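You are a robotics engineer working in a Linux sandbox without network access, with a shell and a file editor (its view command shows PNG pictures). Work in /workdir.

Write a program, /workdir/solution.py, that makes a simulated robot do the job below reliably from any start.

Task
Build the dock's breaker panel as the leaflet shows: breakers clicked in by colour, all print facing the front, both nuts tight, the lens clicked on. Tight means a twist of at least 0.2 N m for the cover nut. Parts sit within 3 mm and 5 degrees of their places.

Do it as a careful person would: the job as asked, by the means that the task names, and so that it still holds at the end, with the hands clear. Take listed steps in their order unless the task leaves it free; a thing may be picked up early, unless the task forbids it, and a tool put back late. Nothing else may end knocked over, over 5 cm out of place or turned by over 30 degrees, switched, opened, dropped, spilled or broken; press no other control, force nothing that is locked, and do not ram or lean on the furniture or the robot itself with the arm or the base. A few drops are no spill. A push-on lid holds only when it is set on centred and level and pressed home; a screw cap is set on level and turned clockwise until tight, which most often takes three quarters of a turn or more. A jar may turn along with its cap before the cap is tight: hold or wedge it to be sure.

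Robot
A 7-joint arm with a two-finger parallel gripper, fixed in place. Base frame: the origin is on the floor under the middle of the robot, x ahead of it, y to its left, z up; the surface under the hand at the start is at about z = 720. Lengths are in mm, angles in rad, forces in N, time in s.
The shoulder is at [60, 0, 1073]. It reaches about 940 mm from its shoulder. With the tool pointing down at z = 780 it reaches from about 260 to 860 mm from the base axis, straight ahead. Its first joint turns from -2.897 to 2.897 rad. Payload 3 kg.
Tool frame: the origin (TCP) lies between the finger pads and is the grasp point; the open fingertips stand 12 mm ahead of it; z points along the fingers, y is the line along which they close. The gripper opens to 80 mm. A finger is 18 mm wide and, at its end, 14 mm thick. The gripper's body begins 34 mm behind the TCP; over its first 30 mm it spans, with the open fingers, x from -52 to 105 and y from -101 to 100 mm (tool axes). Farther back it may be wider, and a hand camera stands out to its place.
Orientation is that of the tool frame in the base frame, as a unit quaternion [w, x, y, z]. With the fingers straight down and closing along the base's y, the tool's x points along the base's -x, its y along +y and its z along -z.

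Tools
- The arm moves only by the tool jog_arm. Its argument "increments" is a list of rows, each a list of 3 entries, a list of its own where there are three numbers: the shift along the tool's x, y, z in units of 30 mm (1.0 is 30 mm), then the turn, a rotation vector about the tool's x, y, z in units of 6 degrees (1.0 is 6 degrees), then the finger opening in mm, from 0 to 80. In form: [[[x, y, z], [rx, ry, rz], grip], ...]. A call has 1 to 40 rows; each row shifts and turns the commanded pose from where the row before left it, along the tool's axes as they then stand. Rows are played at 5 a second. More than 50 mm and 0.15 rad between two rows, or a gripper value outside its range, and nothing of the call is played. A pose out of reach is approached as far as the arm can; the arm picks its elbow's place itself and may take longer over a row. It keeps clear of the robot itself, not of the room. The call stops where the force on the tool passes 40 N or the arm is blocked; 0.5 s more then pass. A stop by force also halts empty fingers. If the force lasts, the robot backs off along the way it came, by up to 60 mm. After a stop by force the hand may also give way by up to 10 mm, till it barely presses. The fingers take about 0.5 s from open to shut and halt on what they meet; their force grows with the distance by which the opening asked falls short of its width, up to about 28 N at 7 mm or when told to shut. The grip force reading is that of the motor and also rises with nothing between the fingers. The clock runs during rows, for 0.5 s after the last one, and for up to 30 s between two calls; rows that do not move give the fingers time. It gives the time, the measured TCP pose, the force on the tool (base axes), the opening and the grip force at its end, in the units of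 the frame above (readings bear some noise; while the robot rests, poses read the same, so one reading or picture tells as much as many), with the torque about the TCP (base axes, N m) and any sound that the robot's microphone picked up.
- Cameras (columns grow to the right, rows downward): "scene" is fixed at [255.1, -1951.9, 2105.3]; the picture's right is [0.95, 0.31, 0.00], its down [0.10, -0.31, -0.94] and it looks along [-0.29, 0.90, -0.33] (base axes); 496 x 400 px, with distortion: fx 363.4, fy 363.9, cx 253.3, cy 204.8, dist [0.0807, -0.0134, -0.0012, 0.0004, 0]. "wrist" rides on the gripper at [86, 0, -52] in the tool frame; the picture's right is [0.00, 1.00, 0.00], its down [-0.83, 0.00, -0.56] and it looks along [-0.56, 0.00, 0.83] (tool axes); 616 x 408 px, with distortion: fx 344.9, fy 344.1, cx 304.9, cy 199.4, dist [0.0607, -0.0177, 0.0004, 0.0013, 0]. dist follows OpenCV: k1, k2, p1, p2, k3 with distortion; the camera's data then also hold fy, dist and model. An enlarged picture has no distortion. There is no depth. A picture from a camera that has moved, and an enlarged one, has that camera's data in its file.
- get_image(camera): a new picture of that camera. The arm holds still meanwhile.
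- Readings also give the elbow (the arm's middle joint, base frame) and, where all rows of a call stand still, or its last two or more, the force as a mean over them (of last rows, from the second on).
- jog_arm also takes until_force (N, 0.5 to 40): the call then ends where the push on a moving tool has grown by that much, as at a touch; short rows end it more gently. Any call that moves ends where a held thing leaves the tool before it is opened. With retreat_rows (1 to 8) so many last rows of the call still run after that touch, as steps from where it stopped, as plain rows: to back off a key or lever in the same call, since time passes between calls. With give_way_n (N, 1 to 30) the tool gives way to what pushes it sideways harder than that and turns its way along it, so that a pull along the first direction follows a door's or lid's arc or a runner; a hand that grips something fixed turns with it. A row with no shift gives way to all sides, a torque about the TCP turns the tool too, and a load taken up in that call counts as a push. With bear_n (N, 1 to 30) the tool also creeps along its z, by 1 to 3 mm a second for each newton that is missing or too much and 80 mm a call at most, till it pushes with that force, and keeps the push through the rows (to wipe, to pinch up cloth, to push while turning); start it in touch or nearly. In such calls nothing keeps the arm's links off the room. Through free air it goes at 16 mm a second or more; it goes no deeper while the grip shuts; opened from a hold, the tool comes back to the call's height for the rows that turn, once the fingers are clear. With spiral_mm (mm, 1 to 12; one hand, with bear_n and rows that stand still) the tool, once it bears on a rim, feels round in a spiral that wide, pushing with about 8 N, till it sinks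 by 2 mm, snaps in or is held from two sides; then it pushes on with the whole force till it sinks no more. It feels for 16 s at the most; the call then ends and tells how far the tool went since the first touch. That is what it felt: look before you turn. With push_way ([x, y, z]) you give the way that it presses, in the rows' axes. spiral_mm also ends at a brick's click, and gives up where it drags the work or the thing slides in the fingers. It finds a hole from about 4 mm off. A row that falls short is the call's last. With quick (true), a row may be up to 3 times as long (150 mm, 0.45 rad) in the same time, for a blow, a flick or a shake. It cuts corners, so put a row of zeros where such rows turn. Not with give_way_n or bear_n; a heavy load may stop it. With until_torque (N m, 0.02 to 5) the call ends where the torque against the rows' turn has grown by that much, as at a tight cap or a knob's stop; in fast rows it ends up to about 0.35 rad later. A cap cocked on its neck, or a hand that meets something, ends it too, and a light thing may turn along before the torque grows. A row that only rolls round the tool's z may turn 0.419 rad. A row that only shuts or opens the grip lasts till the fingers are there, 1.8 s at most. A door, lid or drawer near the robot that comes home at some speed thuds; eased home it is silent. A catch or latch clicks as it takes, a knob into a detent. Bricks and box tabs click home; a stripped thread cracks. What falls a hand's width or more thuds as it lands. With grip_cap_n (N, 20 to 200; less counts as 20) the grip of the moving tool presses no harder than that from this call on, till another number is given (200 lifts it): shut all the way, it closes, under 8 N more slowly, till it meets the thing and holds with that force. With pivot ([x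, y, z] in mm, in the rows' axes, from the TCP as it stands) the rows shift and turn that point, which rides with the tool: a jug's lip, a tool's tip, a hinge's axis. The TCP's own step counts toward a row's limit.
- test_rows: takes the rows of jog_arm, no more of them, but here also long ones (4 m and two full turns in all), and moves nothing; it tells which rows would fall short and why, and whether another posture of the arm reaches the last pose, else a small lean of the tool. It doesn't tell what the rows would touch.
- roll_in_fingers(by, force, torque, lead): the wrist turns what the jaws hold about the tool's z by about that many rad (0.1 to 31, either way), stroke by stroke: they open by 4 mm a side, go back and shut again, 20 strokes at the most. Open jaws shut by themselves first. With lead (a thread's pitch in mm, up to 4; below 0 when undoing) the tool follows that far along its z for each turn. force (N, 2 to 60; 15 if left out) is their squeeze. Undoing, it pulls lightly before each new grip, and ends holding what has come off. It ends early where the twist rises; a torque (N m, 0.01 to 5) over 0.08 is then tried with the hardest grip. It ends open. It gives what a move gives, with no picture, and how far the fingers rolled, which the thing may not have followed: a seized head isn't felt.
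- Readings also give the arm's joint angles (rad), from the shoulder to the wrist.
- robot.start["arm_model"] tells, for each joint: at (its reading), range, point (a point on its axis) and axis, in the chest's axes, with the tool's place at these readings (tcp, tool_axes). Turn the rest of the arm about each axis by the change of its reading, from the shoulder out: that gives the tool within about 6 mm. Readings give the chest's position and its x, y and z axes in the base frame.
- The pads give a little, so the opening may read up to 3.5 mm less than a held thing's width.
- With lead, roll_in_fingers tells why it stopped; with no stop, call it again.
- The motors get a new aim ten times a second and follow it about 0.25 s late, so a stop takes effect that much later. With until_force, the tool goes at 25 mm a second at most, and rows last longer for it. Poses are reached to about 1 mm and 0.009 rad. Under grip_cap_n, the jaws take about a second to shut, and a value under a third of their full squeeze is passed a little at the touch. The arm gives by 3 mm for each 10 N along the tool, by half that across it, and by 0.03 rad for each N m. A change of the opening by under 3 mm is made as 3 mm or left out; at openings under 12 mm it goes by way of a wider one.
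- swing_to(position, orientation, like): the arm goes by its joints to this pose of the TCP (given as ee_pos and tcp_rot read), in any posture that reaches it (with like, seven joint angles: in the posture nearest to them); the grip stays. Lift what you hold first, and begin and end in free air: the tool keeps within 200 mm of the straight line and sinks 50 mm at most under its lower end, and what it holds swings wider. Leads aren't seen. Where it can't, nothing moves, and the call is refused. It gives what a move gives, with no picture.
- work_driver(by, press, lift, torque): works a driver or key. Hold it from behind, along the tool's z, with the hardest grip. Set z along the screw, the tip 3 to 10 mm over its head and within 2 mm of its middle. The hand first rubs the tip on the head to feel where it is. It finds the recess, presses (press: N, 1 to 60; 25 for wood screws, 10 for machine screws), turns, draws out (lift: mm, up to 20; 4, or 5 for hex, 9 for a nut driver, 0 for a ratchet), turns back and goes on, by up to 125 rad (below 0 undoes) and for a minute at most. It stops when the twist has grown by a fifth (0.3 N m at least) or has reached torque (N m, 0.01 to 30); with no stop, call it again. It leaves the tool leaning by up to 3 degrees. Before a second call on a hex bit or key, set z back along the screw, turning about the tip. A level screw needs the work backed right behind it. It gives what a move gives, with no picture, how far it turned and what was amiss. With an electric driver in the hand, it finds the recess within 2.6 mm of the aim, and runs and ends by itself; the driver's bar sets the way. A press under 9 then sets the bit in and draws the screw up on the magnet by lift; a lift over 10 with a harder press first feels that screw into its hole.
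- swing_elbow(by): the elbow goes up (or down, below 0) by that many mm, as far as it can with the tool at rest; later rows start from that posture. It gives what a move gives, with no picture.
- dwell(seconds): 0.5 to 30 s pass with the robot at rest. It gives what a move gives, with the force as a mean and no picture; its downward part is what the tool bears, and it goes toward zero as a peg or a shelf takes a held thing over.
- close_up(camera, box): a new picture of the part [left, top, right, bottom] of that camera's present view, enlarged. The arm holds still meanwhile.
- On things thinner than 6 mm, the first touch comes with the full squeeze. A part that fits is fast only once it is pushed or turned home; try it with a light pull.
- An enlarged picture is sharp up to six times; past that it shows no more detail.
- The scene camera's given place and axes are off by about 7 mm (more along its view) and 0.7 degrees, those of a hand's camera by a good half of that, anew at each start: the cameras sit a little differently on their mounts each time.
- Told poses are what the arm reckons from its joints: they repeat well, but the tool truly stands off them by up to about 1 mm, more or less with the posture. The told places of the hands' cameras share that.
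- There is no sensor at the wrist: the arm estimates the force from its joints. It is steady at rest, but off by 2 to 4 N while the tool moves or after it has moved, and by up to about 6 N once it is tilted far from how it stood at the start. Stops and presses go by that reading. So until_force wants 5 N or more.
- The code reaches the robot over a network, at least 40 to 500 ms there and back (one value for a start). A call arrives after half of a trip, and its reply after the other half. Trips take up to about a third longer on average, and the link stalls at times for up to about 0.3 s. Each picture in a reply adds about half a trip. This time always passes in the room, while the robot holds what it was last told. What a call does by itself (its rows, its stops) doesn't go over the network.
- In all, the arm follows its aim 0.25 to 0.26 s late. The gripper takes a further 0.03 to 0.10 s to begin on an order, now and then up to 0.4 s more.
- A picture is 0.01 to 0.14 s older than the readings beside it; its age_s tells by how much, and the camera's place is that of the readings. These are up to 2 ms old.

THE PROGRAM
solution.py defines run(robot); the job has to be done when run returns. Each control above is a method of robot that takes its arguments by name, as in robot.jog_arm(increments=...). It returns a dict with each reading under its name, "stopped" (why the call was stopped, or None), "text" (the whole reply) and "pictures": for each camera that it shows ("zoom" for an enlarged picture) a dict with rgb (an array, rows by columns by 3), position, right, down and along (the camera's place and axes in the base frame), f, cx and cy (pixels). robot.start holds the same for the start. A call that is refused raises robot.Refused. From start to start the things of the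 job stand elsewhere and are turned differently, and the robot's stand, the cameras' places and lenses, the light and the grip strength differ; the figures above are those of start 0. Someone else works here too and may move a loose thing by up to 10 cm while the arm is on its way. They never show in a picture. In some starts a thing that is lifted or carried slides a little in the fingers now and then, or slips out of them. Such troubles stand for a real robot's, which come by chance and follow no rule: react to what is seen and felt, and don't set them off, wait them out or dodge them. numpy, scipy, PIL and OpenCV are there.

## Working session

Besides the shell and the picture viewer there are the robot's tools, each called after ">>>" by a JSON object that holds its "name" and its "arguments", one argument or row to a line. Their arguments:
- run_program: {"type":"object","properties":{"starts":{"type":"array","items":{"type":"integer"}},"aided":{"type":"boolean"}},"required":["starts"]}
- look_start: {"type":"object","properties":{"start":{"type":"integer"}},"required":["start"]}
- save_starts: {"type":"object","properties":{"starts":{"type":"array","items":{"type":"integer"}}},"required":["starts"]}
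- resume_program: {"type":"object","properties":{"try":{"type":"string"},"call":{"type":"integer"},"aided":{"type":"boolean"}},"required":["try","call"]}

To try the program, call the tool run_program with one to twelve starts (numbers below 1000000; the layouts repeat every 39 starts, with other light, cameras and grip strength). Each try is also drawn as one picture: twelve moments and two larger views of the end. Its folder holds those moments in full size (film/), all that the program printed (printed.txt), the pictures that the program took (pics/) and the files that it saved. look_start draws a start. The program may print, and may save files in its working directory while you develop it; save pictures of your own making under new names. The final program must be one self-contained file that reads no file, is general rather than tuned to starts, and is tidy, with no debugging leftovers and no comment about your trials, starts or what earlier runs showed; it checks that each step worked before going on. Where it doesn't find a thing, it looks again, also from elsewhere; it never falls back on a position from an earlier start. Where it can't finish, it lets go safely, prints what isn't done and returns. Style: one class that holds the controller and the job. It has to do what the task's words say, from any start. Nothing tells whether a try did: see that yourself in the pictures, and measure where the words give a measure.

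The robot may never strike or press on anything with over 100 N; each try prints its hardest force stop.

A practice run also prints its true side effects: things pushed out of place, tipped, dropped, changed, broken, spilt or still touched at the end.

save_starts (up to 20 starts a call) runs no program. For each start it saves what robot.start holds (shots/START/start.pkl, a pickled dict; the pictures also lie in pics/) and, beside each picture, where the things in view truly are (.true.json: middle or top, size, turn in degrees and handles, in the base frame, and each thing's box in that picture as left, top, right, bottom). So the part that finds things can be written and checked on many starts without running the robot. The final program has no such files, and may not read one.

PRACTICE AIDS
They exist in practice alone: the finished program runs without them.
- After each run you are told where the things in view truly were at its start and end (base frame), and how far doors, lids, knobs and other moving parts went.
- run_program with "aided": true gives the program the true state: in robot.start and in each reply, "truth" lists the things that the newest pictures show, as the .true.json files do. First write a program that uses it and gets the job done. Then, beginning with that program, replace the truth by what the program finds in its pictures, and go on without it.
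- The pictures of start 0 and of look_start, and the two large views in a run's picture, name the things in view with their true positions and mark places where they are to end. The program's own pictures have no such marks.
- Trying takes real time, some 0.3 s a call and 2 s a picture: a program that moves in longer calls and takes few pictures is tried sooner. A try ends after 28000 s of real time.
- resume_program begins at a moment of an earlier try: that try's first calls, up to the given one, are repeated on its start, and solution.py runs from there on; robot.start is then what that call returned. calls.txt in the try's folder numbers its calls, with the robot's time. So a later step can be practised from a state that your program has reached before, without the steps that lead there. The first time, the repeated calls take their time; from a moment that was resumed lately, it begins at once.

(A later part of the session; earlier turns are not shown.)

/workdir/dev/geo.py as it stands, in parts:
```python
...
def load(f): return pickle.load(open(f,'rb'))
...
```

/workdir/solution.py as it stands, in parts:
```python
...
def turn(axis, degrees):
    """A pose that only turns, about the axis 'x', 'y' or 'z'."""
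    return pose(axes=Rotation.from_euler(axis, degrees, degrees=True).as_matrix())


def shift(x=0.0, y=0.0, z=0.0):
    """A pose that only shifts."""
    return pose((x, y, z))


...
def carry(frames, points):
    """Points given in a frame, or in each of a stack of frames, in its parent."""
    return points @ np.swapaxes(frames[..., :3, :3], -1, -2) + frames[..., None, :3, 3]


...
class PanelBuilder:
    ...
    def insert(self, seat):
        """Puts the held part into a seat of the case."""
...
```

```bash
cd /workdir && sed -n 1330,1690p solution.py
```

```text
            view = self.look_at(middle[:3, 3], 520, 75, 0)
            score, case = locate([view], self.mount, part, grid(middle, -350, 350, -500, 500, 5))
            if score < FAINT:
                continue
            self.board = self.places['case'] = case
            self.cast = colour_cast([view], self.mount, part.shape, case)
            views = [self.look_at(case[:3, 3], *way)
                     for way in ((240, 56, 0), (260, 85, 90), (230, 70, 180), (240, 56, -90))]
            views += self.survey()
            finds = [locate([view], self.mount, part, grid(case, -40, 40, -85, -25, 4)) for view in views]
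            good = [k for k, (score, _) in enumerate(finds) if score > FOUND]
            if len(good) > 3:
                self.board, self.mount = calibrate([views[k] for k in good], part.shape,
                                                   [finds[k][1] for k in good])
                self.places['case'] = self.board
                return views[4:]
        raise RuntimeError('the case is not to be seen')

    def find_parts(self, views):
        """Notes where the parts seem to be, the easiest first; each then needs a closer look."""
        for name in sorted(self.to_do, key=lambda name: (name != 'cover', 'bar' in name)):
            self.spot(name, views, FAINT)
            self.doubts[name] = self.places.get(name)

    def ground(self, name, near=None, radius=0, anyhow=False):
        """Points of the bare table and board, or of things on them too, where a thing may lie."""
        points = grid(self.board, -500, 500, -260, LEAFLET_Y - 6, 3)
        if near is not None:
            away = points - middle_of(self.parts[name].shape, near)
            points = points[np.hypot(away[:, 0], away[:, 1]) < radius]
        points[:, 2] = height_at(make_map(self.board, self.things(name)), points)
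        if not anyhow:
            points = points[points[:, 2] == height_at(make_map(self.board, []), points)]
            if name == 'cover':
                points[:, 2] = BOARD_Z + BATTEN
        return points

    def best_find(self, name, views, hint=None, radius=0, anyhow=False, decoys=()):
        """The best score and pose of a thing in some views, apart from some decoys."""
        others = self.things(name)
        return locate(views, self.mount, self.parts[name], self.ground(name, hint, radius, anyhow),
                      [*others, *decoys], make_map(self.board, others, LEAFLET_Y + 30), hint, anyhow)

    def spot(self, name, views, least, hint=None, radius=0, anyhow=False):
        """Looks for a thing in some views, and notes where it is if it shows."""
        score, frame = self.best_find(name, views, hint, radius, anyhow)
        if score > least:
            self.places[name] = frame if hint is None else nearest_twin(self.parts[name], frame, hint)
            self.doubts.pop(name, None)
        return score > least

    def review(self, views):
        """Puts those things in doubt that should show in the views where they were, but don't."""
        for name, frame in self.places.items():
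            form, others = self.parts[name].shape, self.things(name)
            open_views = [view for view in views
                          if in_sight(view, self.mount, form, frame, form.spots, others).mean() > 0.25]
            if open_views:
                near, _ = fit(open_views, self.mount, form, frame, (2, 2, 1, 0.2, 0.2, 2),
                              (2, 1.2, 0.8), others)
                if agreement(open_views, self.mount, form, near, others) < GONE:
                    self.doubts.setdefault(name, frame)

    def inspect(self, name, hint, least):
        """Looks for a thing round a pose from close by: as it would rest, then as it may have tumbled."""
        form = self.parts[name].shape
        point = np.r_[middle_of(form, hint)[:2], BOARD_Z + 10]
        distance = 190 + 0.6 * np.ptp(form.corners[:, 0])
        views = [self.look_at(point, distance, *way) for way in ((85, 150), (62, 60))]
        found = self.spot(name, views, SURE, hint, 170)
        if not found:
            views += [self.look_at(point, distance + 40, *way) for way in ((62, -30), (70, 240))]
            found = self.spot(name, views, least, hint, 150, anyhow=True)
        self.review(views)
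        return found

    def search(self, name):
        """Looks for a thing round its likeliest pose, then wherever views of the whole table suggest."""
        if self.doubts[name] is not None and self.inspect(name, self.doubts[name], 0.9 * SURE):
            return
        if name != 'case':
            self.places.pop(name, None)
        for way, share in (((90, 150), 0.9), ((70, 30), 0.85), ((70, -90), 0.8)):
            views, decoys = self.survey(*way), []
            self.review(views)
            for anyhow in (False, False, True, True):
                score, frame = self.best_find(name, views, anyhow=anyhow, decoys=decoys)
                if score > FAINT:
                    if self.inspect(name, frame, share * SURE):
                        return
                    decoys.append((self.parts[name].shape, frame))
        del self.doubts[name]

    def clear_doubts(self, name):
        """Looks for all things in doubt. The part in turn has to be found."""
        if name not in self.places:
            self.doubts.setdefault(name, None)
        for _ in range(2 * len(self.parts)):
            if self.doubts:
                self.search(next(iter(self.doubts)))
        if name not in self.places:
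            raise RuntimeError(f'the {name} is not to be seen')

    def track_case(self, view):
        """Refines the case's pose and tells whether the view bears it out."""
        form, others = self.parts['case'].shape, self.things('case')
        if self.load:
            others.append((self.parts[self.load.name].shape, self.tool @ self.load.held))
        case, _ = fit([view], self.mount, form, self.places['case'], (3, 3, 0.4, 0.05, 0.05, 1),
                      (3, 2, 1.2, 0.8, 0.5), others)
        seen = agreement([view], self.mount, form, case, others) > FOUND
        if seen:
            self.places['case'] = case
        else:
            self.doubts['case'] = self.places['case']
        return seen

    def track_load(self, view):
        """Refines the held part's pose in the hand and tells whether the view bears it out."""
        score, held = locate_held(view, self.mount, self.parts[self.load.name], self.tool, self.load.held,
                                  self.things())
        if score > FOUND:
            self.load = self.load._replace(held=held)
        return score > FOUND

    # ---- picking and placing

    def next_move(self, name, mishaps):
        """The best move with a part; after mishaps, other grasps get their turn."""
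        part, scene = self.parts[name], (self.arm, self.board, self.things(name))
        frame = self.places[name] = min(self.places[name] @ alike(part), key=lambda twin: abs(twin[2, 0]))
        whims = 0.5 * mishaps * self.random.random(len(part.grasps.costs))
        move = (plan(*scene, self.places['case'], part, frame, whims)
                or plan(*scene, self.places['case'], part, frame, whims, wider=-6)
                or plan(*scene, self.places['case'], part, frame, whims, wider=14)
                or plan_fishing(*scene, part, frame, self.random)
                or plan_drag(*scene, part, frame, self.random))
        if not move:
            self.doubts[name] = frame
            raise InterruptedError('the fingers cannot get at it')
        return move

    def reach_for(self, name, move):
        """Brings the fingers to just over a part, after a last look. Gives their pose at the part."""
        expected, self.asked = self.places[name], float(move.opening)
        self.travel(shift(z=HOVER) @ expected @ move.pick)
        self.stand(1)
        view, self.doubts[name] = self.look(160), expected
        self.spot(name, [view], FOUND, expected, 70 if name == 'cover' else 30)
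        self.review([view])
        target = self.places[name] @ move.pick
        far, turned = gap_between(target, expected @ move.pick)
        room = headroom(make_map(self.board, self.things(name)), target, hand_points(move.opening), SNUG)
        unchanged = not self.doubts and far < 5 and turned < 16 and room > 0.5
        self.doubts[name] = self.places[name]
        expect(unchanged, 'things have been moved')
        self.move(shift(z=40) @ target)
        expect(self.feel(shift(z=10) @ target), 'the fingers met something')
        return target

    def pick(self, name, move):
        expect(self.feel(self.reach_for(name, move)), 'the fingers met something')
        self.grip(0)
        if not -4 < self.opening - move.width < (80 if move.kind == 'fish' else 2.5):
            self.grip(move.opening)
            raise InterruptedError('the fingers missed it')
        del self.doubts[name]
        self.load = Load(name, inverse(move.hold), move.width, self.places.pop(name))
        self.rise()

    def drag(self, name, move):
        way = move.goal[:3, 3] - self.places[name][:3, 3]
        self.move(shift(z=-3) @ self.reach_for(name, move), 2, until_force=6)
        self.move(shift(*way) @ self.tool, 2, bear_n=8, push_way=list(-self.tool[2, :3]))
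        self.places[name] = self.doubts[name] = move.goal

    def release(self):
        """Opens as far as there is room, and rises."""
        load, self.load = self.load, None
        wide = max(load.width, self.opening) + 11
        roomy = headroom(make_map(self.board, self.things()), self.tool, hand_points(wide), SNUG) > 0
        self.places[load.name] = self.tool @ load.held
        self.grip(min(wide if roomy else self.opening + 3.5, 80))
        self.rise()

    def set_down(self, goal, sure=True):
        """Sets the held part down; it is looked for again unless it is sure to rest as planned."""
        self.travel(shift(z=45) @ goal @ inverse(self.load.held))
        sure &= self.track_load(self.look(110))
        target, name = goal @ inverse(self.load.held), self.load.name
        if self.feel(shift(z=12) @ target):
            self.move(shift(z=-2) @ target, 2, until_force=6)
        self.release()
        self.places[name] = goal
        if not sure:
            self.doubts[name] = goal

    def height_over(self, seat):
        return (inverse(self.places['case'] @ seat) @ self.tool @ self.load.held)[2, 3]

    def aim(self, seat):
        """The tool's pose with the held part in its seat, by a new picture."""
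        view = self.look(120)
        expect(self.track_load(view), 'it has shifted in the fingers')
        expect(self.track_case(view), 'the case is not where it was')
        return self.places['case'] @ seat @ inverse(self.load.held)

    def insert(self, seat):
        """Puts the held part into a seat of the case."""
        self.travel(shift(z=60) @ self.places['case'] @ seat @ inverse(self.load.held))
        for berth in (1.5, 2.5, 3.5, 4.5):
            if self.approach(seat, berth) and self.enter(seat):
                return
            self.feel(shift(z=25) @ self.tool)
        raise InterruptedError('it does not find its way in')

    def approach(self, seat, berth):
        """Brings the held part to just over its seat, giving its neighbour on the left a berth."""
        entry, target = self.parts[self.load.name].entry, self.aim(seat)
        aside = shift(*berth * self.places['case'][:3, 0]) @ target
        self.move(shift(z=max(self.height_over(seat) - 10, entry + 9)) @ aside, 5)
        return self.feel(shift(z=entry + 9) @ aside) and self.feel(shift(z=entry + 6) @ target)

    def enter(self, seat):
        """Feels for the way in and presses home. Tells whether the part clicked or shows deep enough."""
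        part, target = self.parts[self.load.name], self.aim(seat)
        for height in (4, 2):
            self.move(shift(z=part.entry + height) @ target, 1)
        self.move(shift(z=part.stop - 6) @ target, 2, until_force=6)
        if part.fixing == 'click' and not self.snapped:
            self.press(15, 8)
        caught = not self.snapped and self.height_over(seat) > part.stop + 2.3
        if caught:
            self.press(10, 5, spiral_mm=2.5)
        if part.fixing != 'click':
            self.aim(seat)
            return self.height_over(seat) < part.stop + 2.3
        if caught and not self.snapped:
            upright = self.aim(seat)
            self.move(shift(z=self.height_over(seat)) @ upright, 1)
        if self.snapped or self.height_over(seat) < part.stop + 3:
            self.click_home()
        return self.snapped

    def click_home(self):
        """Pushes ever harder till the click is heard, and eases off."""
        for force in (22, 30):
            if not self.snapped:
                self.press(force, 10)
        if not self.snapped:
            self.move(shift(z=-2) @ self.tool, 0.4, until_force=6)
        self.press(4, 3)

    def check(self, name):
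        """Sees by a new picture where a part is that has just been let go."""
        part, view = self.parts[name], self.look(150)
        self.track_case(view)
        score, self.places[name] = settle([view], self.mount, part, self.places[name], self.things(name),
                                          make_map(self.board, self.things(name)))
        if score < FAINT:
            self.doubts[name] = self.places[name]

    def sits(self, name, height=0.0):
        """Whether a part is known to be in its seat, or no farther over it than that."""
        part, seat = self.parts[name], self.places['case'] @ self.parts[name].seat
        off = inverse(seat) @ nearest_twin(part, self.places[name], seat)
        lift = (carry(off, part.shape.corners) - part.shape.corners)[:, 2].max()
        return (name not in self.doubts and np.hypot(*off[:2, 3]) < 3 and lift < height + 2.5
                and gap_between(off, np.eye(4))[1] < 20)

    def tighten(self, name):
        """Runs a nut down its stud till the twist has stopped the fingers twice running."""
        seat = self.places['case'] @ self.parts[name].seat
        tools = seat @ alike(self.parts[name]) @ shift(z=18) @ FINGERS_DOWN
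        joints, room = postures(self.arm, tools)
        target = tools[np.argmin(np.abs(joints[:, 6] + 1.5) + 9 * (room < 0.08))]
        self.grip(40)
        self.travel(shift(z=50) @ target)
        self.move(shift(z=20) @ target)
        self.feel(shift(z=6) @ target)
        stops = 0
        for _ in range(9):
            self.feel(target @ turn('z', yaw_of(target) - yaw_of(self.tool)))
            stopped = self.read(self.robot.roll_in_fingers(by=12.5, force=40, torque=1.75 * TIGHT, lead=1))
            stops = stops + 1 if stopped else 0
            if stops == 2:
                break
        self.rise()
        expect(stops == 2, 'it does not get tight')
        self.places[name] = seat

    def advance(self, name, mishaps):
        """Makes one move with a part; tells whether the part is done with by it."""
        part, self.snapped = self.parts[name], False
        self.rise()
        if self.load:
            self.set_down(self.load.origin, sure=False)
        self.clear_doubts(name)
        if part.fixing == 'click' or not self.sits(name, part.stop):
            move = self.next_move(name, mishaps)
            if move.kind == 'drag':
                self.drag(name, move)
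                return False
            self.pick(name, move)
            if move.kind != 'seat':
                self.set_down(move.goal, sure=move.kind == 'rest')
                return False
            self.insert(inverse(self.places['case']) @ move.goal)
            self.release()
            self.check(name)
        if part.fixing == 'thread' and self.sits(name, part.stop):
            self.tighten(name)
            self.check(name)
        if not (self.snapped or self.sits(name)):
            self.doubts[name] = self.places[name]
            raise InterruptedError('it is not in its seat')
        return True

    def install(self, name):
        mishaps = 0
        for _ in range(30):
            try:
                if self.advance(name, mishaps):
                    self.parts['case'] = with_part(self.parts['case'], self.parts[name])
                    del self.places[name]
                    self.doubts.pop(name, None)
                    return
            except InterruptedError as mishap:
                mishaps += 1
                print(f'Beginning anew with the {name}: {mishap}.')
        raise RuntimeError(f'the {name} does not go in')

    def build(self):
        try:
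            self.find_parts(self.find_case())
            while self.to_do:
                self.install(self.to_do[0])
                self.to_do.pop(0)
            print('The panel is built.')
        except (RuntimeError, InterruptedError, self.robot.Refused) as trouble:
            print(f'Stopped: {trouble}. Not done: {", ".join(self.to_do)}.')
        self.leave()

    def leave(self):
        """Puts back what the hand still holds, and takes the hand clear."""
        with suppress(InterruptedError, self.robot.Refused):
            self.rise()
            if self.load:
                self.set_down(self.load.origin)
            self.move(shift(z=40) @ self.tool)


def run(robot):
    PanelBuilder(robot).build()
```

```bash
cd /workdir/dev; cat > nuts.py <<'E'
# after-nut pictures of runs
import sys,glob,cv2,numpy as np
rows=[]
for run in sys.argv[1:]:
    d=glob.glob('/workdir/runs/'+run)[0]
    calls=[l.split()[-1] for l in open(d+'/calls.txt')]
    zs=sorted(glob.glob(d+'/pics/*_zoom.png'),key=lambda p:int(p.split('/')[-1].split('_')[0]))
    k=-1;after=[];pend=False
    for c in calls:
        if c=='roll_in_fingers':pend=True
        if c=='close_up':
            k+=1
            if pend: after.append(k);pend=False
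    print(run,len(zs),k+1,after)
    off=len(zs)-(k+1)
    ims=[cv2.resize(cv2.imread(zs[i+off]),(400,265)) for i in after[-2:]+[k]]
    cv2.putText(ims[0],run,(5,20),0,0.6,(0,0,255),2)
    rows.append(np.hstack(ims))
cv2.imwrite('o.png',np.vstack(rows))
E
python3 nuts.py 032_start302 032_start304 032_start305
```

```text
032_start302 103 103 [92, 98]
032_start304 149 149 [138, 144]
032_start305 106 106 [95, 101]
```

View /workdir/dev/o.png

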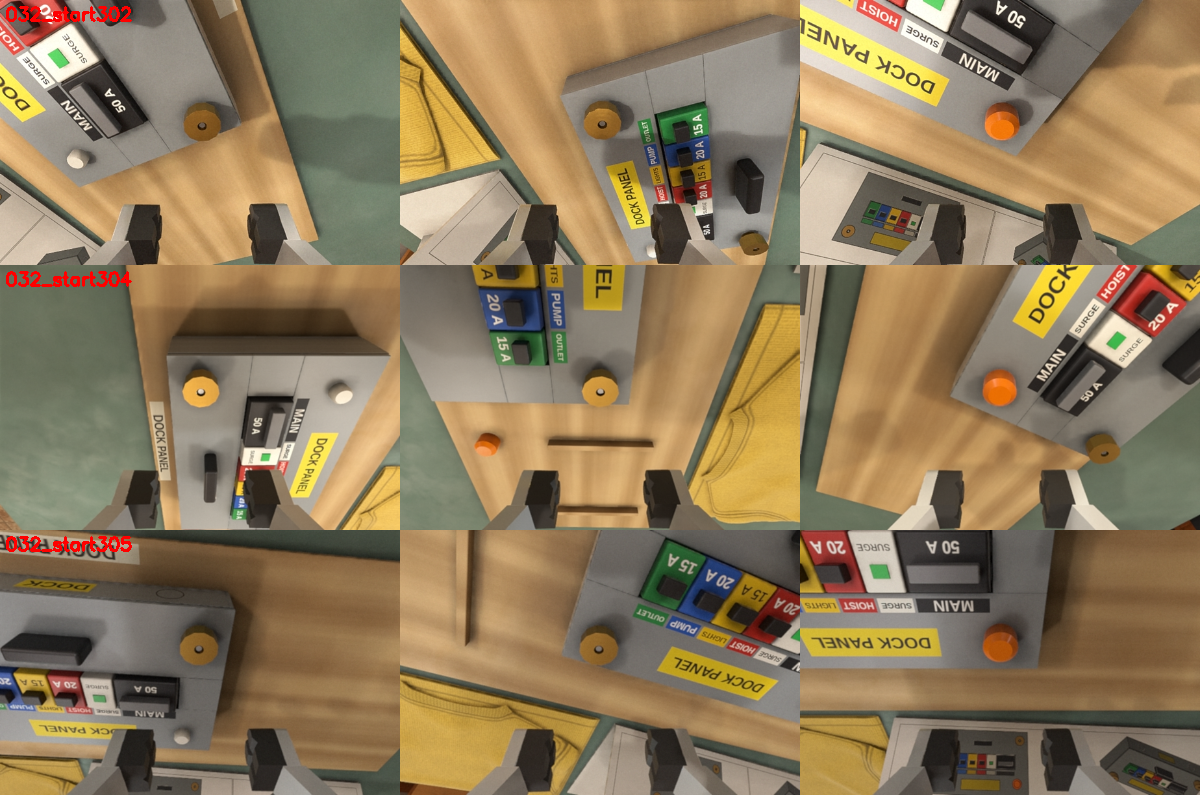

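>>> {"name": "run_program", "arguments": {
  "starts": [313,314,327,333,334,335],
  "aided": false
}}

```text
start 313: the program ran to its end; ended at 1078 s after 437 calls; force stops 0; side effects: none; picture: runs/033_start313/film.png
truly, at the start (base frame, mm): neutral bar middle [488.0, 665.0, 737.0], turned -45.0 degrees; ground bar middle [596.0, 555.0, 737.0], turned 40.0 degrees; panel cover middle [880.0, 215.0, 752.0], turned -45.0 degrees; double breaker middle [417.0, 646.0, 753.0], turned -5.0 degrees; surge module middle [597.0, 201.0, 732.0], turned -132.0 degrees; red breaker middle [355.0, 560.0, 753.0], turned -45.0 degrees; yellow breaker middle [475.0, 571.0, 753.0], turned -45.0 degrees; blue breaker middle [405.0, 510.0, 753.0], turned -45.0 degrees; green breaker middle [520.0, 527.0, 753.0], turned -45.0 degrees; cover nut middle [839.0, 75.0, 737.0], turned -45.0 degrees; cover nut middle [790.0, 125.0, 737.0], turned -45.0 degrees; lamp lens middle [740.0, 174.0, 737.0], turned -45.0 degrees
truly, at the end (base frame, mm): panel cover middle [642.0, 371.0, 778.0], turned -45.0 degrees; double breaker middle [596.0, 416.0, 758.0], turned -45.0 degrees; surge module middle [623.0, 389.0, 754.0], turned -45.0 degrees; red breaker middle [641.0, 371.0, 758.0], turned -45.0 degrees; yellow breaker middle [659.0, 353.0, 758.0], turned -45.0 degrees; blue breaker middle [676.0, 335.0, 758.0], turned -45.0 degrees; green breaker middle [694.0, 317.0, 758.0], turned -45.0 degrees; cover nut middle [528.0, 405.0, 776.0], turned 106.0 degrees; cover nut middle [753.0, 338.0, 776.0], turned 103.0 degrees; lamp lens middle [611.0, 475.0, 777.0], turned 156.0 degrees; dock panel case middle [641.0, 371.0, 756.0], turned -45.0 degrees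; dock panel parts board middle [669.0, 386.0, 729.0], turned -45.0 degrees; dock panel leaflet middle [730.0, 699.0, 853.0], turned -42.0 degrees; yellow t-shirt middle [1017.0, 437.0, 726.0], its own corners (two of the hem, then the upper outer ends) [[812.0, 467.0, 722.0], [1047.0, 232.0, 722.0], [1051.0, 374.0, 725.0], [957.0, 474.0, 725.0]], the middle of its top edge [946.0, 366.0, 726.0], 52% lying open
truly, parts that move: moth block drawer slides from 0 (shut) to 270 (open) mm: 0 at the start, 0 to 0 on the way, 0 at the end
The panel is built.

start 314: the program ran to its end; ended at 1231 s after 537 calls; force stops 0; side effects: none; picture: runs/033_start314/film.png
truly, at the start (base frame, mm): neutral bar middle [320.0, 733.0, 737.0], turned -132.0 degrees; ground bar middle [541.0, 678.0, 737.0], turned -166.0 degrees; panel cover middle [810.0, 286.0, 752.0], turned -45.0 degrees; double breaker middle [350.0, 697.0, 753.0], turned -45.0 degrees; surge module middle [329.0, 459.0, 732.0], turned -150.0 degrees; red breaker middle [278.0, 618.0, 741.0], turned -104.0 degrees; yellow breaker middle [404.0, 642.0, 753.0], turned -45.0 degrees; blue breaker middle [334.0, 581.0, 753.0], turned -45.0 degrees; green breaker middle [459.0, 584.0, 741.0], turned 56.0 degrees; cover nut middle [744.0, 151.0, 737.0], turned -110.0 degrees; cover nut middle [719.0, 196.0, 737.0], turned -45.0 degrees; lamp lens middle [670.0, 245.0, 737.0], turned -45.0 degrees; dock panel case middle [569.0, 442.0, 756.0], turned -45.0 degrees; dock panel parts board middle [598.0, 456.0, 729.0], turned -45.0 degrees
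truly, at the end (base frame, mm): panel cover middle [570.0, 443.0, 778.0], turned -45.0 degrees; double breaker middle [525.0, 488.0, 758.0], turned -45.0 degrees; surge module middle [552.0, 461.0, 754.0], turned -45.0 degrees; red breaker middle [570.0, 443.0, 758.0], turned -45.0 degrees; yellow breaker middle [588.0, 425.0, 758.0], turned -45.0 degrees; blue breaker middle [606.0, 407.0, 758.0], turned -45.0 degrees; green breaker middle [624.0, 389.0, 758.0], turned -45.0 degrees; cover nut middle [683.0, 410.0, 776.0], turned 13.0 degrees; cover nut middle [458.0, 476.0, 776.0], turned -177.0 degrees; lamp lens middle [539.0, 547.0, 777.0], turned -80.0 degrees; dock panel case middle [570.0, 443.0, 756.0], turned -45.0 degrees; dock panel parts board middle [598.0, 457.0, 729.0], turned -45.0 degrees; dock panel leaflet middle [650.0, 778.0, 853.0], turned -45.0 degrees; yellow t-shirt middle [946.0, 508.0, 726.0], its own corners (two of the hem, then the upper outer ends) [[741.0, 538.0, 722.0], [976.0, 303.0, 722.0], [980.0, 444.0, 725.0], [886.0, 545.0, 725.0]], the middle of its top edge [876.0, 437.0, 726.0], 52% lying open
Beginning anew with the surge module: it slipped out of the fingers.
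Beginning anew with the surge module: it slipped out of the fingers.
The panel is built.

start 327: the program ran to its end; ended at 1697 s after 723 calls; force stops 1, the hardest at 40 N; side effects: none; picture: runs/033_start327/film.png
truly, at the start (base frame, mm): neutral bar middle [503.0, 668.0, 737.0], turned 148.0 degrees; ground bar middle [638.0, 588.0, 737.0], turned 91.0 degrees; panel cover middle [880.0, 216.0, 752.0], turned -45.0 degrees; double breaker middle [410.0, 610.0, 753.0], turned -115.0 degrees; surge module middle [420.0, 419.0, 739.0], turned -135.0 degrees; red breaker middle [355.0, 560.0, 753.0], turned -45.0 degrees; yellow breaker middle [492.0, 563.0, 741.0], turned -64.0 degrees; blue breaker middle [430.0, 508.0, 741.0], turned 73.0 degrees; green breaker middle [520.0, 527.0, 753.0], turned -45.0 degrees; cover nut middle [790.0, 125.0, 737.0], turned -45.0 degrees; lamp lens middle [740.0, 175.0, 737.0], turned -45.0 degrees
truly, at the end (base frame, mm): panel cover middle [641.0, 371.0, 778.0], turned -45.0 degrees; double breaker middle [595.0, 415.0, 758.0], turned -45.0 degrees; surge module middle [622.0, 389.0, 754.0], turned -45.0 degrees; red breaker middle [640.0, 371.0, 758.0], turned -45.0 degrees; yellow breaker middle [658.0, 353.0, 758.0], turned -45.0 degrees; blue breaker middle [676.0, 335.0, 758.0], turned -45.0 degrees; green breaker middle [694.0, 317.0, 758.0], turned -45.0 degrees; cover nut middle [753.0, 338.0, 776.0], turned 78.0 degrees; cover nut middle [527.0, 403.0, 776.0], turned 68.0 degrees; lamp lens middle [610.0, 475.0, 777.0], turned -106.0 degrees; dock panel case middle [640.0, 371.0, 756.0], turned -45.0 degrees; dock panel parts board middle [669.0, 386.0, 729.0], turned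 -45.0 degrees; dock panel leaflet middle [721.0, 713.0, 853.0], turned -44.0 degrees; yellow t-shirt middle [1017.0, 437.0, 726.0], its own corners (two of the hem, then the upper outer ends) [[812.0, 467.0, 722.0], [1047.0, 232.0, 722.0], [1050.0, 374.0, 725.0], [957.0, 474.0, 725.0]], the middle of its top edge [946.0, 366.0, 726.0], 52% lying open
truly, parts that move: moth block drawer slides from 0 (shut) to 270 (open) mm: 0 at the start, 0 to 0 on the way, 0 at the end
Beginning anew with the red breaker: it slipped out of the fingers.
Beginning anew with the red breaker: things have been moved.
Beginning anew with the red breaker: it slipped out of the fingers.
Beginning anew with the yellow breaker: it slipped out of the fingers.
Beginning anew with the yellow breaker: it slipped out of the fingers.
Beginning anew with the ground bar: it has shifted in the fingers.
Beginning anew with the ground bar: it slipped out of the fingers.
The panel is built.

start 333: the program ran to its end; ended at 1142 s after 487 calls; force stops 0; side effects: none; picture: runs/033_start333/film.png
truly, at the start (base frame, mm): neutral bar middle [299.0, 764.0, 737.0], turned -26.0 degrees; ground bar middle [472.0, 643.0, 737.0], turned -46.0 degrees; panel cover middle [739.0, 286.0, 752.0], turned -45.0 degrees; double breaker middle [267.0, 686.0, 753.0], turned -82.0 degrees; surge module middle [319.0, 490.0, 741.0], turned -78.0 degrees; red breaker middle [214.0, 631.0, 753.0], turned -45.0 degrees; yellow breaker middle [334.0, 654.0, 741.0], turned -36.0 degrees; blue breaker middle [263.0, 581.0, 753.0], turned -45.0 degrees; green breaker middle [378.0, 597.0, 753.0], turned -45.0 degrees; cover nut middle [698.0, 146.0, 737.0], turned -45.0 degrees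; cover nut middle [648.0, 196.0, 737.0], turned -45.0 degrees; lamp lens middle [606.0, 262.0, 737.0], turned -154.0 degrees; dock panel case middle [499.0, 442.0, 756.0], turned -45.0 degrees; dock panel parts board middle [527.0, 456.0, 729.0], turned -45.0 degrees
truly, at the end (base frame, mm): panel cover middle [499.0, 444.0, 778.0], turned -45.0 degrees; double breaker middle [454.0, 488.0, 758.0], turned -45.0 degrees; surge module middle [481.0, 461.0, 755.0], turned -45.0 degrees; red breaker middle [499.0, 443.0, 758.0], turned -45.0 degrees; yellow breaker middle [517.0, 425.0, 758.0], turned -45.0 degrees; blue breaker middle [535.0, 407.0, 758.0], turned -45.0 degrees; green breaker middle [553.0, 389.0, 758.0], turned -44.0 degrees; cover nut middle [611.0, 410.0, 776.0], turned 101.0 degrees; lamp lens middle [468.0, 547.0, 777.0], turned 153.0 degrees; dock panel case middle [499.0, 443.0, 756.0], turned -45.0 degrees; dock panel parts board middle [527.0, 457.0, 729.0], turned -45.0 degrees; dock panel leaflet middle [585.0, 768.0, 853.0], turned -47.0 degrees; yellow t-shirt middle [876.0, 508.0, 726.0], its own corners (two of the hem, then the upper outer ends) [[670.0, 538.0, 722.0], [906.0, 302.0, 722.0], [909.0, 444.0, 725.0], [815.0, 545.0, 725.0]], the middle of its top edge [805.0, 437.0, 726.0], 52% lying open
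truly, parts that move: moth block drawer slides from 0 (shut) to 270 (open) mm: 0 at the start, 0 to 0 on the way, 0 at the end
The panel is built.

start 334: the program ran to its end; ended at 1095 s after 471 calls; force stops 0; side effects: none; picture: runs/033_start334/film.png
truly, at the start (base frame, mm): neutral bar middle [349.0, 749.0, 737.0], turned -18.0 degrees; ground bar middle [537.0, 600.0, 737.0], turned -52.0 degrees; panel cover middle [739.0, 286.0, 752.0], turned -45.0 degrees; double breaker middle [294.0, 687.0, 753.0], turned 20.0 degrees; surge module middle [281.0, 487.0, 739.0], turned -135.0 degrees; red breaker middle [214.0, 631.0, 753.0], turned -45.0 degrees; yellow breaker middle [334.0, 642.0, 753.0], turned -45.0 degrees; blue breaker middle [263.0, 581.0, 753.0], turned -45.0 degrees; green breaker middle [378.0, 598.0, 753.0], turned -45.0 degrees; cover nut middle [698.0, 146.0, 737.0], turned -45.0 degrees; cover nut middle [648.0, 196.0, 737.0], turned -45.0 degrees
truly, at the end (base frame, mm): panel cover middle [500.0, 442.0, 778.0], turned -44.0 degrees; double breaker middle [455.0, 487.0, 758.0], turned -45.0 degrees; surge module middle [482.0, 460.0, 754.0], turned -45.0 degrees; red breaker middle [500.0, 442.0, 758.0], turned -45.0 degrees; yellow breaker middle [518.0, 425.0, 758.0], turned -45.0 degrees; blue breaker middle [536.0, 407.0, 758.0], turned -45.0 degrees; green breaker middle [554.0, 389.0, 758.0], turned -45.0 degrees; cover nut middle [387.0, 475.0, 776.0], turned -105.0 degrees; cover nut middle [612.0, 409.0, 776.0], turned 15.0 degrees; lamp lens middle [469.0, 546.0, 777.0], turned -106.0 degrees; dock panel case middle [500.0, 442.0, 756.0], turned -45.0 degrees; dock panel parts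 board middle [527.0, 456.0, 729.0], turned -45.0 degrees; dock panel leaflet middle [568.0, 796.0, 853.0], turned -45.0 degrees; yellow t-shirt middle [876.0, 508.0, 726.0], its own corners (two of the hem, then the upper outer ends) [[670.0, 538.0, 722.0], [906.0, 303.0, 722.0], [909.0, 444.0, 725.0], [815.0, 545.0, 725.0]], the middle of its top edge [805.0, 437.0, 726.0], 52% lying open
truly, parts that move: backup power button slides from 0 (shut) to 4 (open) mm: -0 at the start, -0 to -0 on the way, -0 at the end; moth block drawer slides from 0 (shut) to 270 (open) mm: 0 at the start, 0 to 0 on the way, 0 at the end
Beginning anew with the surge module: things have been moved.
The panel is built.

start 335: the program ran to its end; ended at 1316 s after 523 calls; force stops 0; side effects: none; picture: runs/033_start335/film.png
truly, at the start (base frame, mm): neutral bar middle [385.0, 787.0, 737.0], turned -149.0 degrees; ground bar middle [548.0, 657.0, 737.0], turned -111.0 degrees; panel cover middle [810.0, 286.0, 752.0], turned -45.0 degrees; double breaker middle [350.0, 697.0, 753.0], turned -45.0 degrees; surge module middle [364.0, 509.0, 741.0], turned -99.0 degrees; red breaker middle [284.0, 631.0, 753.0], turned -45.0 degrees; yellow breaker middle [409.0, 650.0, 741.0], turned -8.0 degrees; blue breaker middle [316.0, 581.0, 741.0], turned 126.0 degrees; green breaker middle [449.0, 598.0, 753.0], turned -45.0 degrees; cover nut middle [769.0, 146.0, 737.0], turned -45.0 degrees; cover nut middle [719.0, 196.0, 737.0], turned -45.0 degrees
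truly, at the end (base frame, mm): panel cover middle [569.0, 442.0, 778.0], turned -45.0 degrees; double breaker middle [525.0, 486.0, 758.0], turned -45.0 degrees; surge module middle [552.0, 459.0, 754.0], turned -45.0 degrees; red breaker middle [570.0, 441.0, 758.0], turned -45.0 degrees; yellow breaker middle [588.0, 423.0, 758.0], turned -45.0 degrees; blue breaker middle [606.0, 406.0, 758.0], turned -45.0 degrees; green breaker middle [624.0, 388.0, 758.0], turned -45.0 degrees; cover nut middle [457.0, 475.0, 776.0], turned 159.0 degrees; lamp lens middle [538.0, 545.0, 777.0], turned 30.0 degrees; dock panel case middle [570.0, 441.0, 756.0], turned -45.0 degrees; dock panel parts board middle [598.0, 457.0, 729.0], turned -45.0 degrees; dock panel leaflet middle [641.0, 793.0, 853.0], turned -45.0 degrees; yellow t-shirt middle [946.0, 508.0, 726.0], its own corners (two of the hem, then the upper outer ends) [[741.0, 538.0, 722.0], [976.0, 303.0, 722.0], [980.0, 444.0, 725.0], [886.0, 545.0, 725.0]], the middle of its top edge [876.0, 437.0, 726.0], 52% lying open
Beginning anew with the main breaker: the fingers missed it.
The panel is built.
```

```bash
cd /workdir/dev; python3 nuts.py 033_start333 033_start335; cp o.png o_nuts.png; ls /workdir/runs/033_start333/pics | tail -4; cat /workdir/runs/033_start333/pics/$(ls /workdir/runs/033_start333/pics | grep json | tail -1); echo; for r in 033_start333 033_start327; do awk '{print substr($4,1,1)}' /workdir/runs/$r/calls.txt | tr -d '\n'; echo; done
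```

```text
033_start333 98 98 [87, 93]
033_start335 102 102 [91, 97]
527_zoom.json
527_zoom.png
537_zoom.json
537_zoom.png
{"position": [383.6, 523.0, 916.4], "right": [-0.2681, 0.9634, 0.006], "down": [0.798, 0.2185, 0.5617], "along": [0.5398, 0.1554, -0.8273], "f": 352.8, "cx": 305.9, "cy": 200.9, "age_s": 0.041}
scscscscscscscscscscscscscscscscscscscscscscscscscscscscscscscscscscsjcjjjjjjscjjjcjjjjjjjjjjcsjcjjjjjjsjcjjjjjjjsjcjjjjjjsjcjjjjjjjsjcjjjjjjjsjcjjjcjjjjjjjjjcsjcjjjjjjsjcjjjcjjjjjjjjjjcsjcjjjjjjsjcjjjjjjjsjjcjjjjjjjsjcjjjjjjjsjcjjjjjjjsjcjjjcjjjjjjjjjjcsjcjjjjjjsjcjjjcjjjjjcjjjjjjjcsjcjjjjjjsjcjjjcjjjjjjjjjjcsjcjjjjjjscjjjcjjjcjjjcsjcjjjjjjscjjjcjjjjcjjjcsjcjjjjjjscjjjcjjjcjjjcsjcjjjjjjscjjjcjjjcjjjcjsjjjrjrjrjrjrjjcsjcjjjjjjscjjjcjjjcjjjcjsjjjrjrjrjrjrjjcsjcjjjjjjscjjjcjjjjjjjjjcj
scscscscscscscscscscscscscscscscscscscscscscscscscscscscscscscscscscscscscscscscsjcjjjjjjscjjjcjjjjjjjjjcsjcjjjjjjsjcjjjjjjjsjcjjjjjjsssssjcjjjjjjjsjcjjjjjjjsjcjjjcjjjjjjjjjcsjcjjjjjjsjscscsjcjjjjjjsjcjjjjjjscscsjcjjjjjjsjcjjjjjjsjjcjscscsjcjjjjjjsjcjjjjjjjsjcjjjjjjjsjscscsjcjjjjjjsjcjjjjjjjsjcjjjjjjjsjcjjjcjjjjjjjjjcsjcjjjjjjjsjcjjjjjjjsjcjjjjjjjjscscsjcjjjjjjjscscsjcjjjjjjjsjcjjjcjjjjjjjjjcsjcjjjjjjsjcjjjjjjjsjcjjjjjjsjcjjjjjjjsjcjjjjjjjsjcjjjcjjjjjjjjjcsjcjjjjjjsjcjjjcjjjjjjjjjjcsjcjjjjjjjsjcjjjcjjjjcjjsjjjscscscscsjcjjjjjjsjcjjjcjjjjcjjjcsjcjjjjjjsjcjjjjjjjsjcjjjjjjjsjcjjjcjjjcjjjcsjcjjjjjjscjjjcjjjcjjjcsjcjjjjjjscjjjcjjjcjjjcjsjjjrjrjrjrjrjrjjcsjcjjjjjjscjjjcjjjcjjjcjsjjjrjrjrjrjrjjcsjcjjjjjjscjjjcjjjjjjjjcj
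```

View /workdir/dev/o_nuts.png

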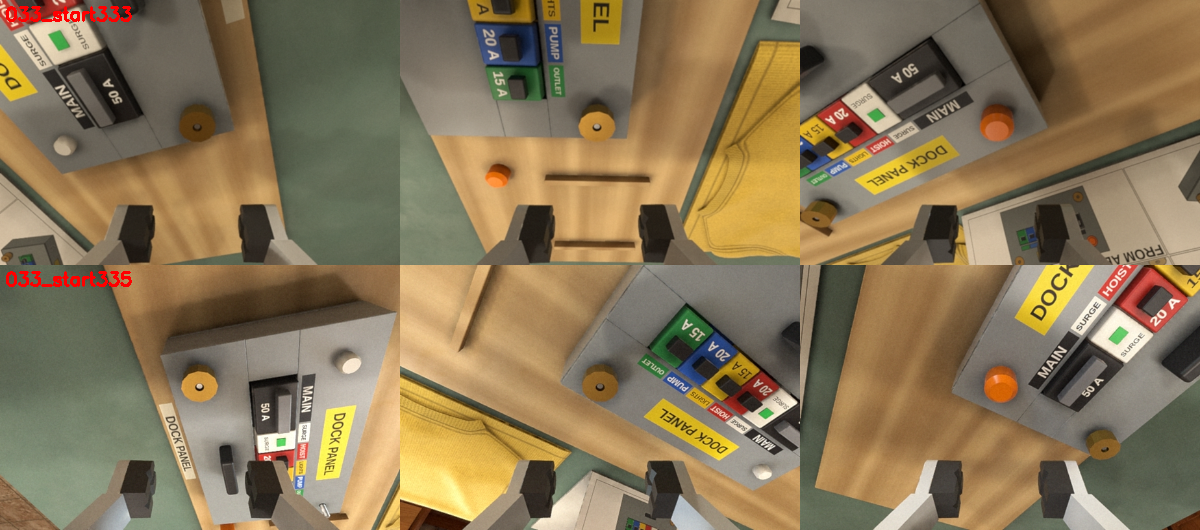

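```bash
cd /workdir/dev; cat > bars.py <<'E'
import sys,glob,cv2,json,numpy as np
sys.path.insert(0,'/workdir')
import solution as S
cases={300:(536,408,-45),301:(615,-40,-90),302:(534,478,-45),303:(641,371,-45),304:(565,10,-90),305:(570,372,-45),
313:(641,371,-45),314:(570,443,-45),327:(640,371,-45),333:(499,443,-45),334:(500,442,-45),335:(570,441,-45)}
tiles=[]
for s,(x,y,a) in cases.items():
    d=glob.glob('/workdir/runs/03[23]_start%d'%s)[0]
    calls=''.join(l.split()[-1][0] for l in open(d+'/calls.txt'))
    zs=sorted(glob.glob(d+'/pics/*_zoom.png'),key=lambda p:int(p.split('/')[-1].split('_')[0]))
    k=calls[:calls.index('r')].count('c')-1-10
    case=S.shift(x,y,729)@S.turn('z',a)
    for yy in (-55,55):
        p=S.carry(case,np.array([[0,yy,24.]]))[0]
        for i in range(k,k-30,-1):
            j=json.load(open(zs[i][:-3]+'json'));v=p-j['position']
            q=np.array([v@j['right'],v@j['down']])/(v@j['along'])*j['f']+(j['cx'],j['cy'])
            if abs(q[0]-305)<60 and abs(q[1]-190)<45 and 150<v@j['along']<190:break
        im=cv2.getRectSubPix(cv2.imread(zs[i]),(330,260),tuple(map(float,q)))
        im=cv2.resize(im,(230,181));cv2.putText(im,'%d %d'%(s,k-i),(3,14),0,0.5,(0,0,255),2);tiles.append(im)
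cv2.imwrite('o.png',np.vstack([np.hstack(tiles[i:i+6]) for i in range(0,24,6)]))
E
python3 bars.py; rm -rf /workdir/__pycache__
```

```text
(no output)
```

View /workdir/dev/o.png

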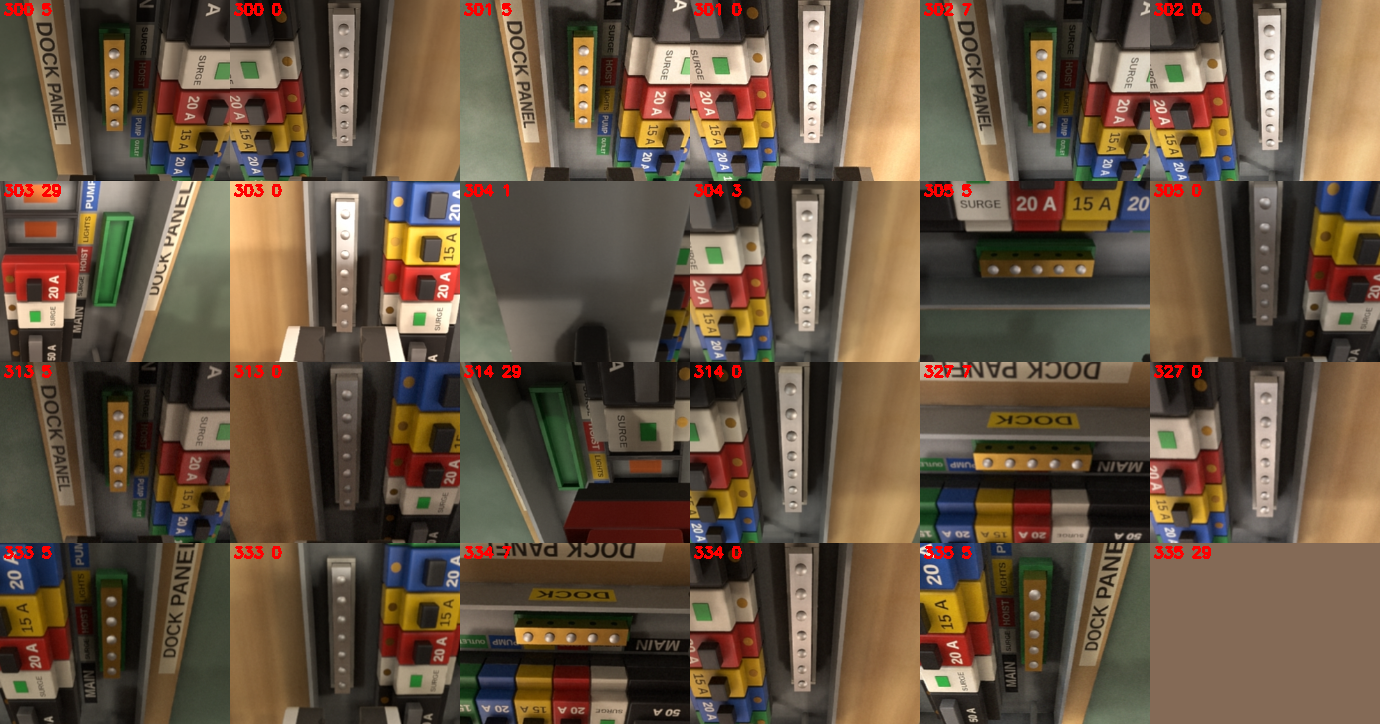

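```bash
cd /workdir/dev; cat > bars2.py <<'E'
import glob,cv2,numpy as np
rows=[]
for s,backs in {303:(7,6,5,0),304:(12,10,9,8),314:(7,6,5,0),335:(3,2,1,0)}.items():
    d=glob.glob('/workdir/runs/03[23]_start%d'%s)[0]
    calls=''.join(l.split()[-1][0] for l in open(d+'/calls.txt'))
    zs=sorted(glob.glob(d+'/pics/*_zoom.png'),key=lambda p:int(p.split('/')[-1].split('_')[0]))
    k=calls[:calls.index('r')].count('c')-1-10
    t=[]
    for b in backs:
        im=cv2.resize(cv2.imread(zs[k-b]),(350,232));cv2.putText(im,'%d %d'%(s,b),(3,14),0,0.5,(0,0,255),2);t.append(im)
    rows.append(np.hstack(t))
cv2.imwrite('o.png',np.vstack(rows))
E
python3 bars2.py
```

```text
(no output)
```

View /workdir/dev/o.png

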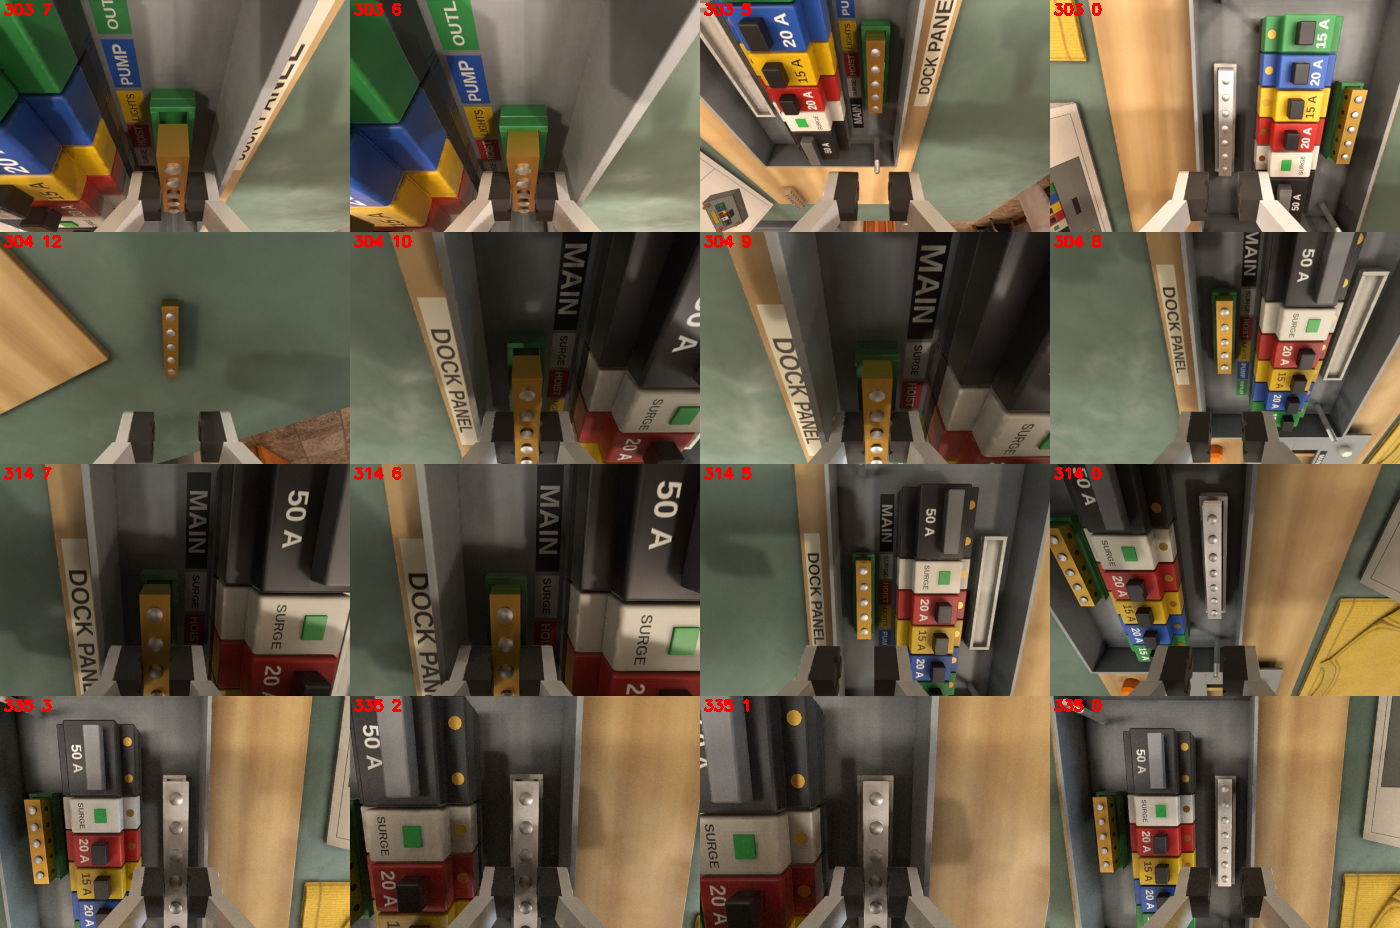

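```bash
cd /workdir; cmp solution.py runs/033_start335/solution.py && cmp solution.py runs/032_start300/solution.py && echo identical; grep -c "^class " solution.py; grep -n "print(" solution.py; python3 -m pyflakes solution.py 2>&1 | head; cat runs/03[23]_*/printed.txt | sed 's/.*: //' | sort | uniq -c; grep -l slipped runs/03[23]_*/printed.txt; grep -h -i "roll_in\|twist" runs/031_start228/log.txt | tail -4 | cut -c1-400
```

```text
identical
1
1659:                print(f'Beginning anew with the {name}: {mishap}.')
1668:            print('The panel is built.')
1670:            print(f'Stopped: {trouble}. Not done: {", ".join(self.to_do)}.')
python3.13: No module named pyflakes
     12 The panel is built.
      1 it has shifted in the fingers.
     13 it slipped out of the fingers.
      1 the fingers missed it.
      4 things have been moved.
runs/032_start304/printed.txt
runs/032_start305/printed.txt
runs/033_start314/printed.txt
runs/033_start327/printed.txt
    ! the twist at the wrist rose to the torque asked for  (-102.0 -55.0 56.5 y168.7 t179.8) op 38.2  0.192
    ! the twist at the wrist rose to the torque asked for  (-102.4 -55.5 55.9 y-14.8 t179.7) op 38.2  0.017
    ! the twist at the wrist rose to the torque asked for  (102.0 57.7 57.2 y-53.3 t179.8) op 38.2  0.471
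    ! the twist at the wrist rose to the torque asked for  (102.9 56.5 57.6 y-58.2 t179.9) op 38.2  5.952
```

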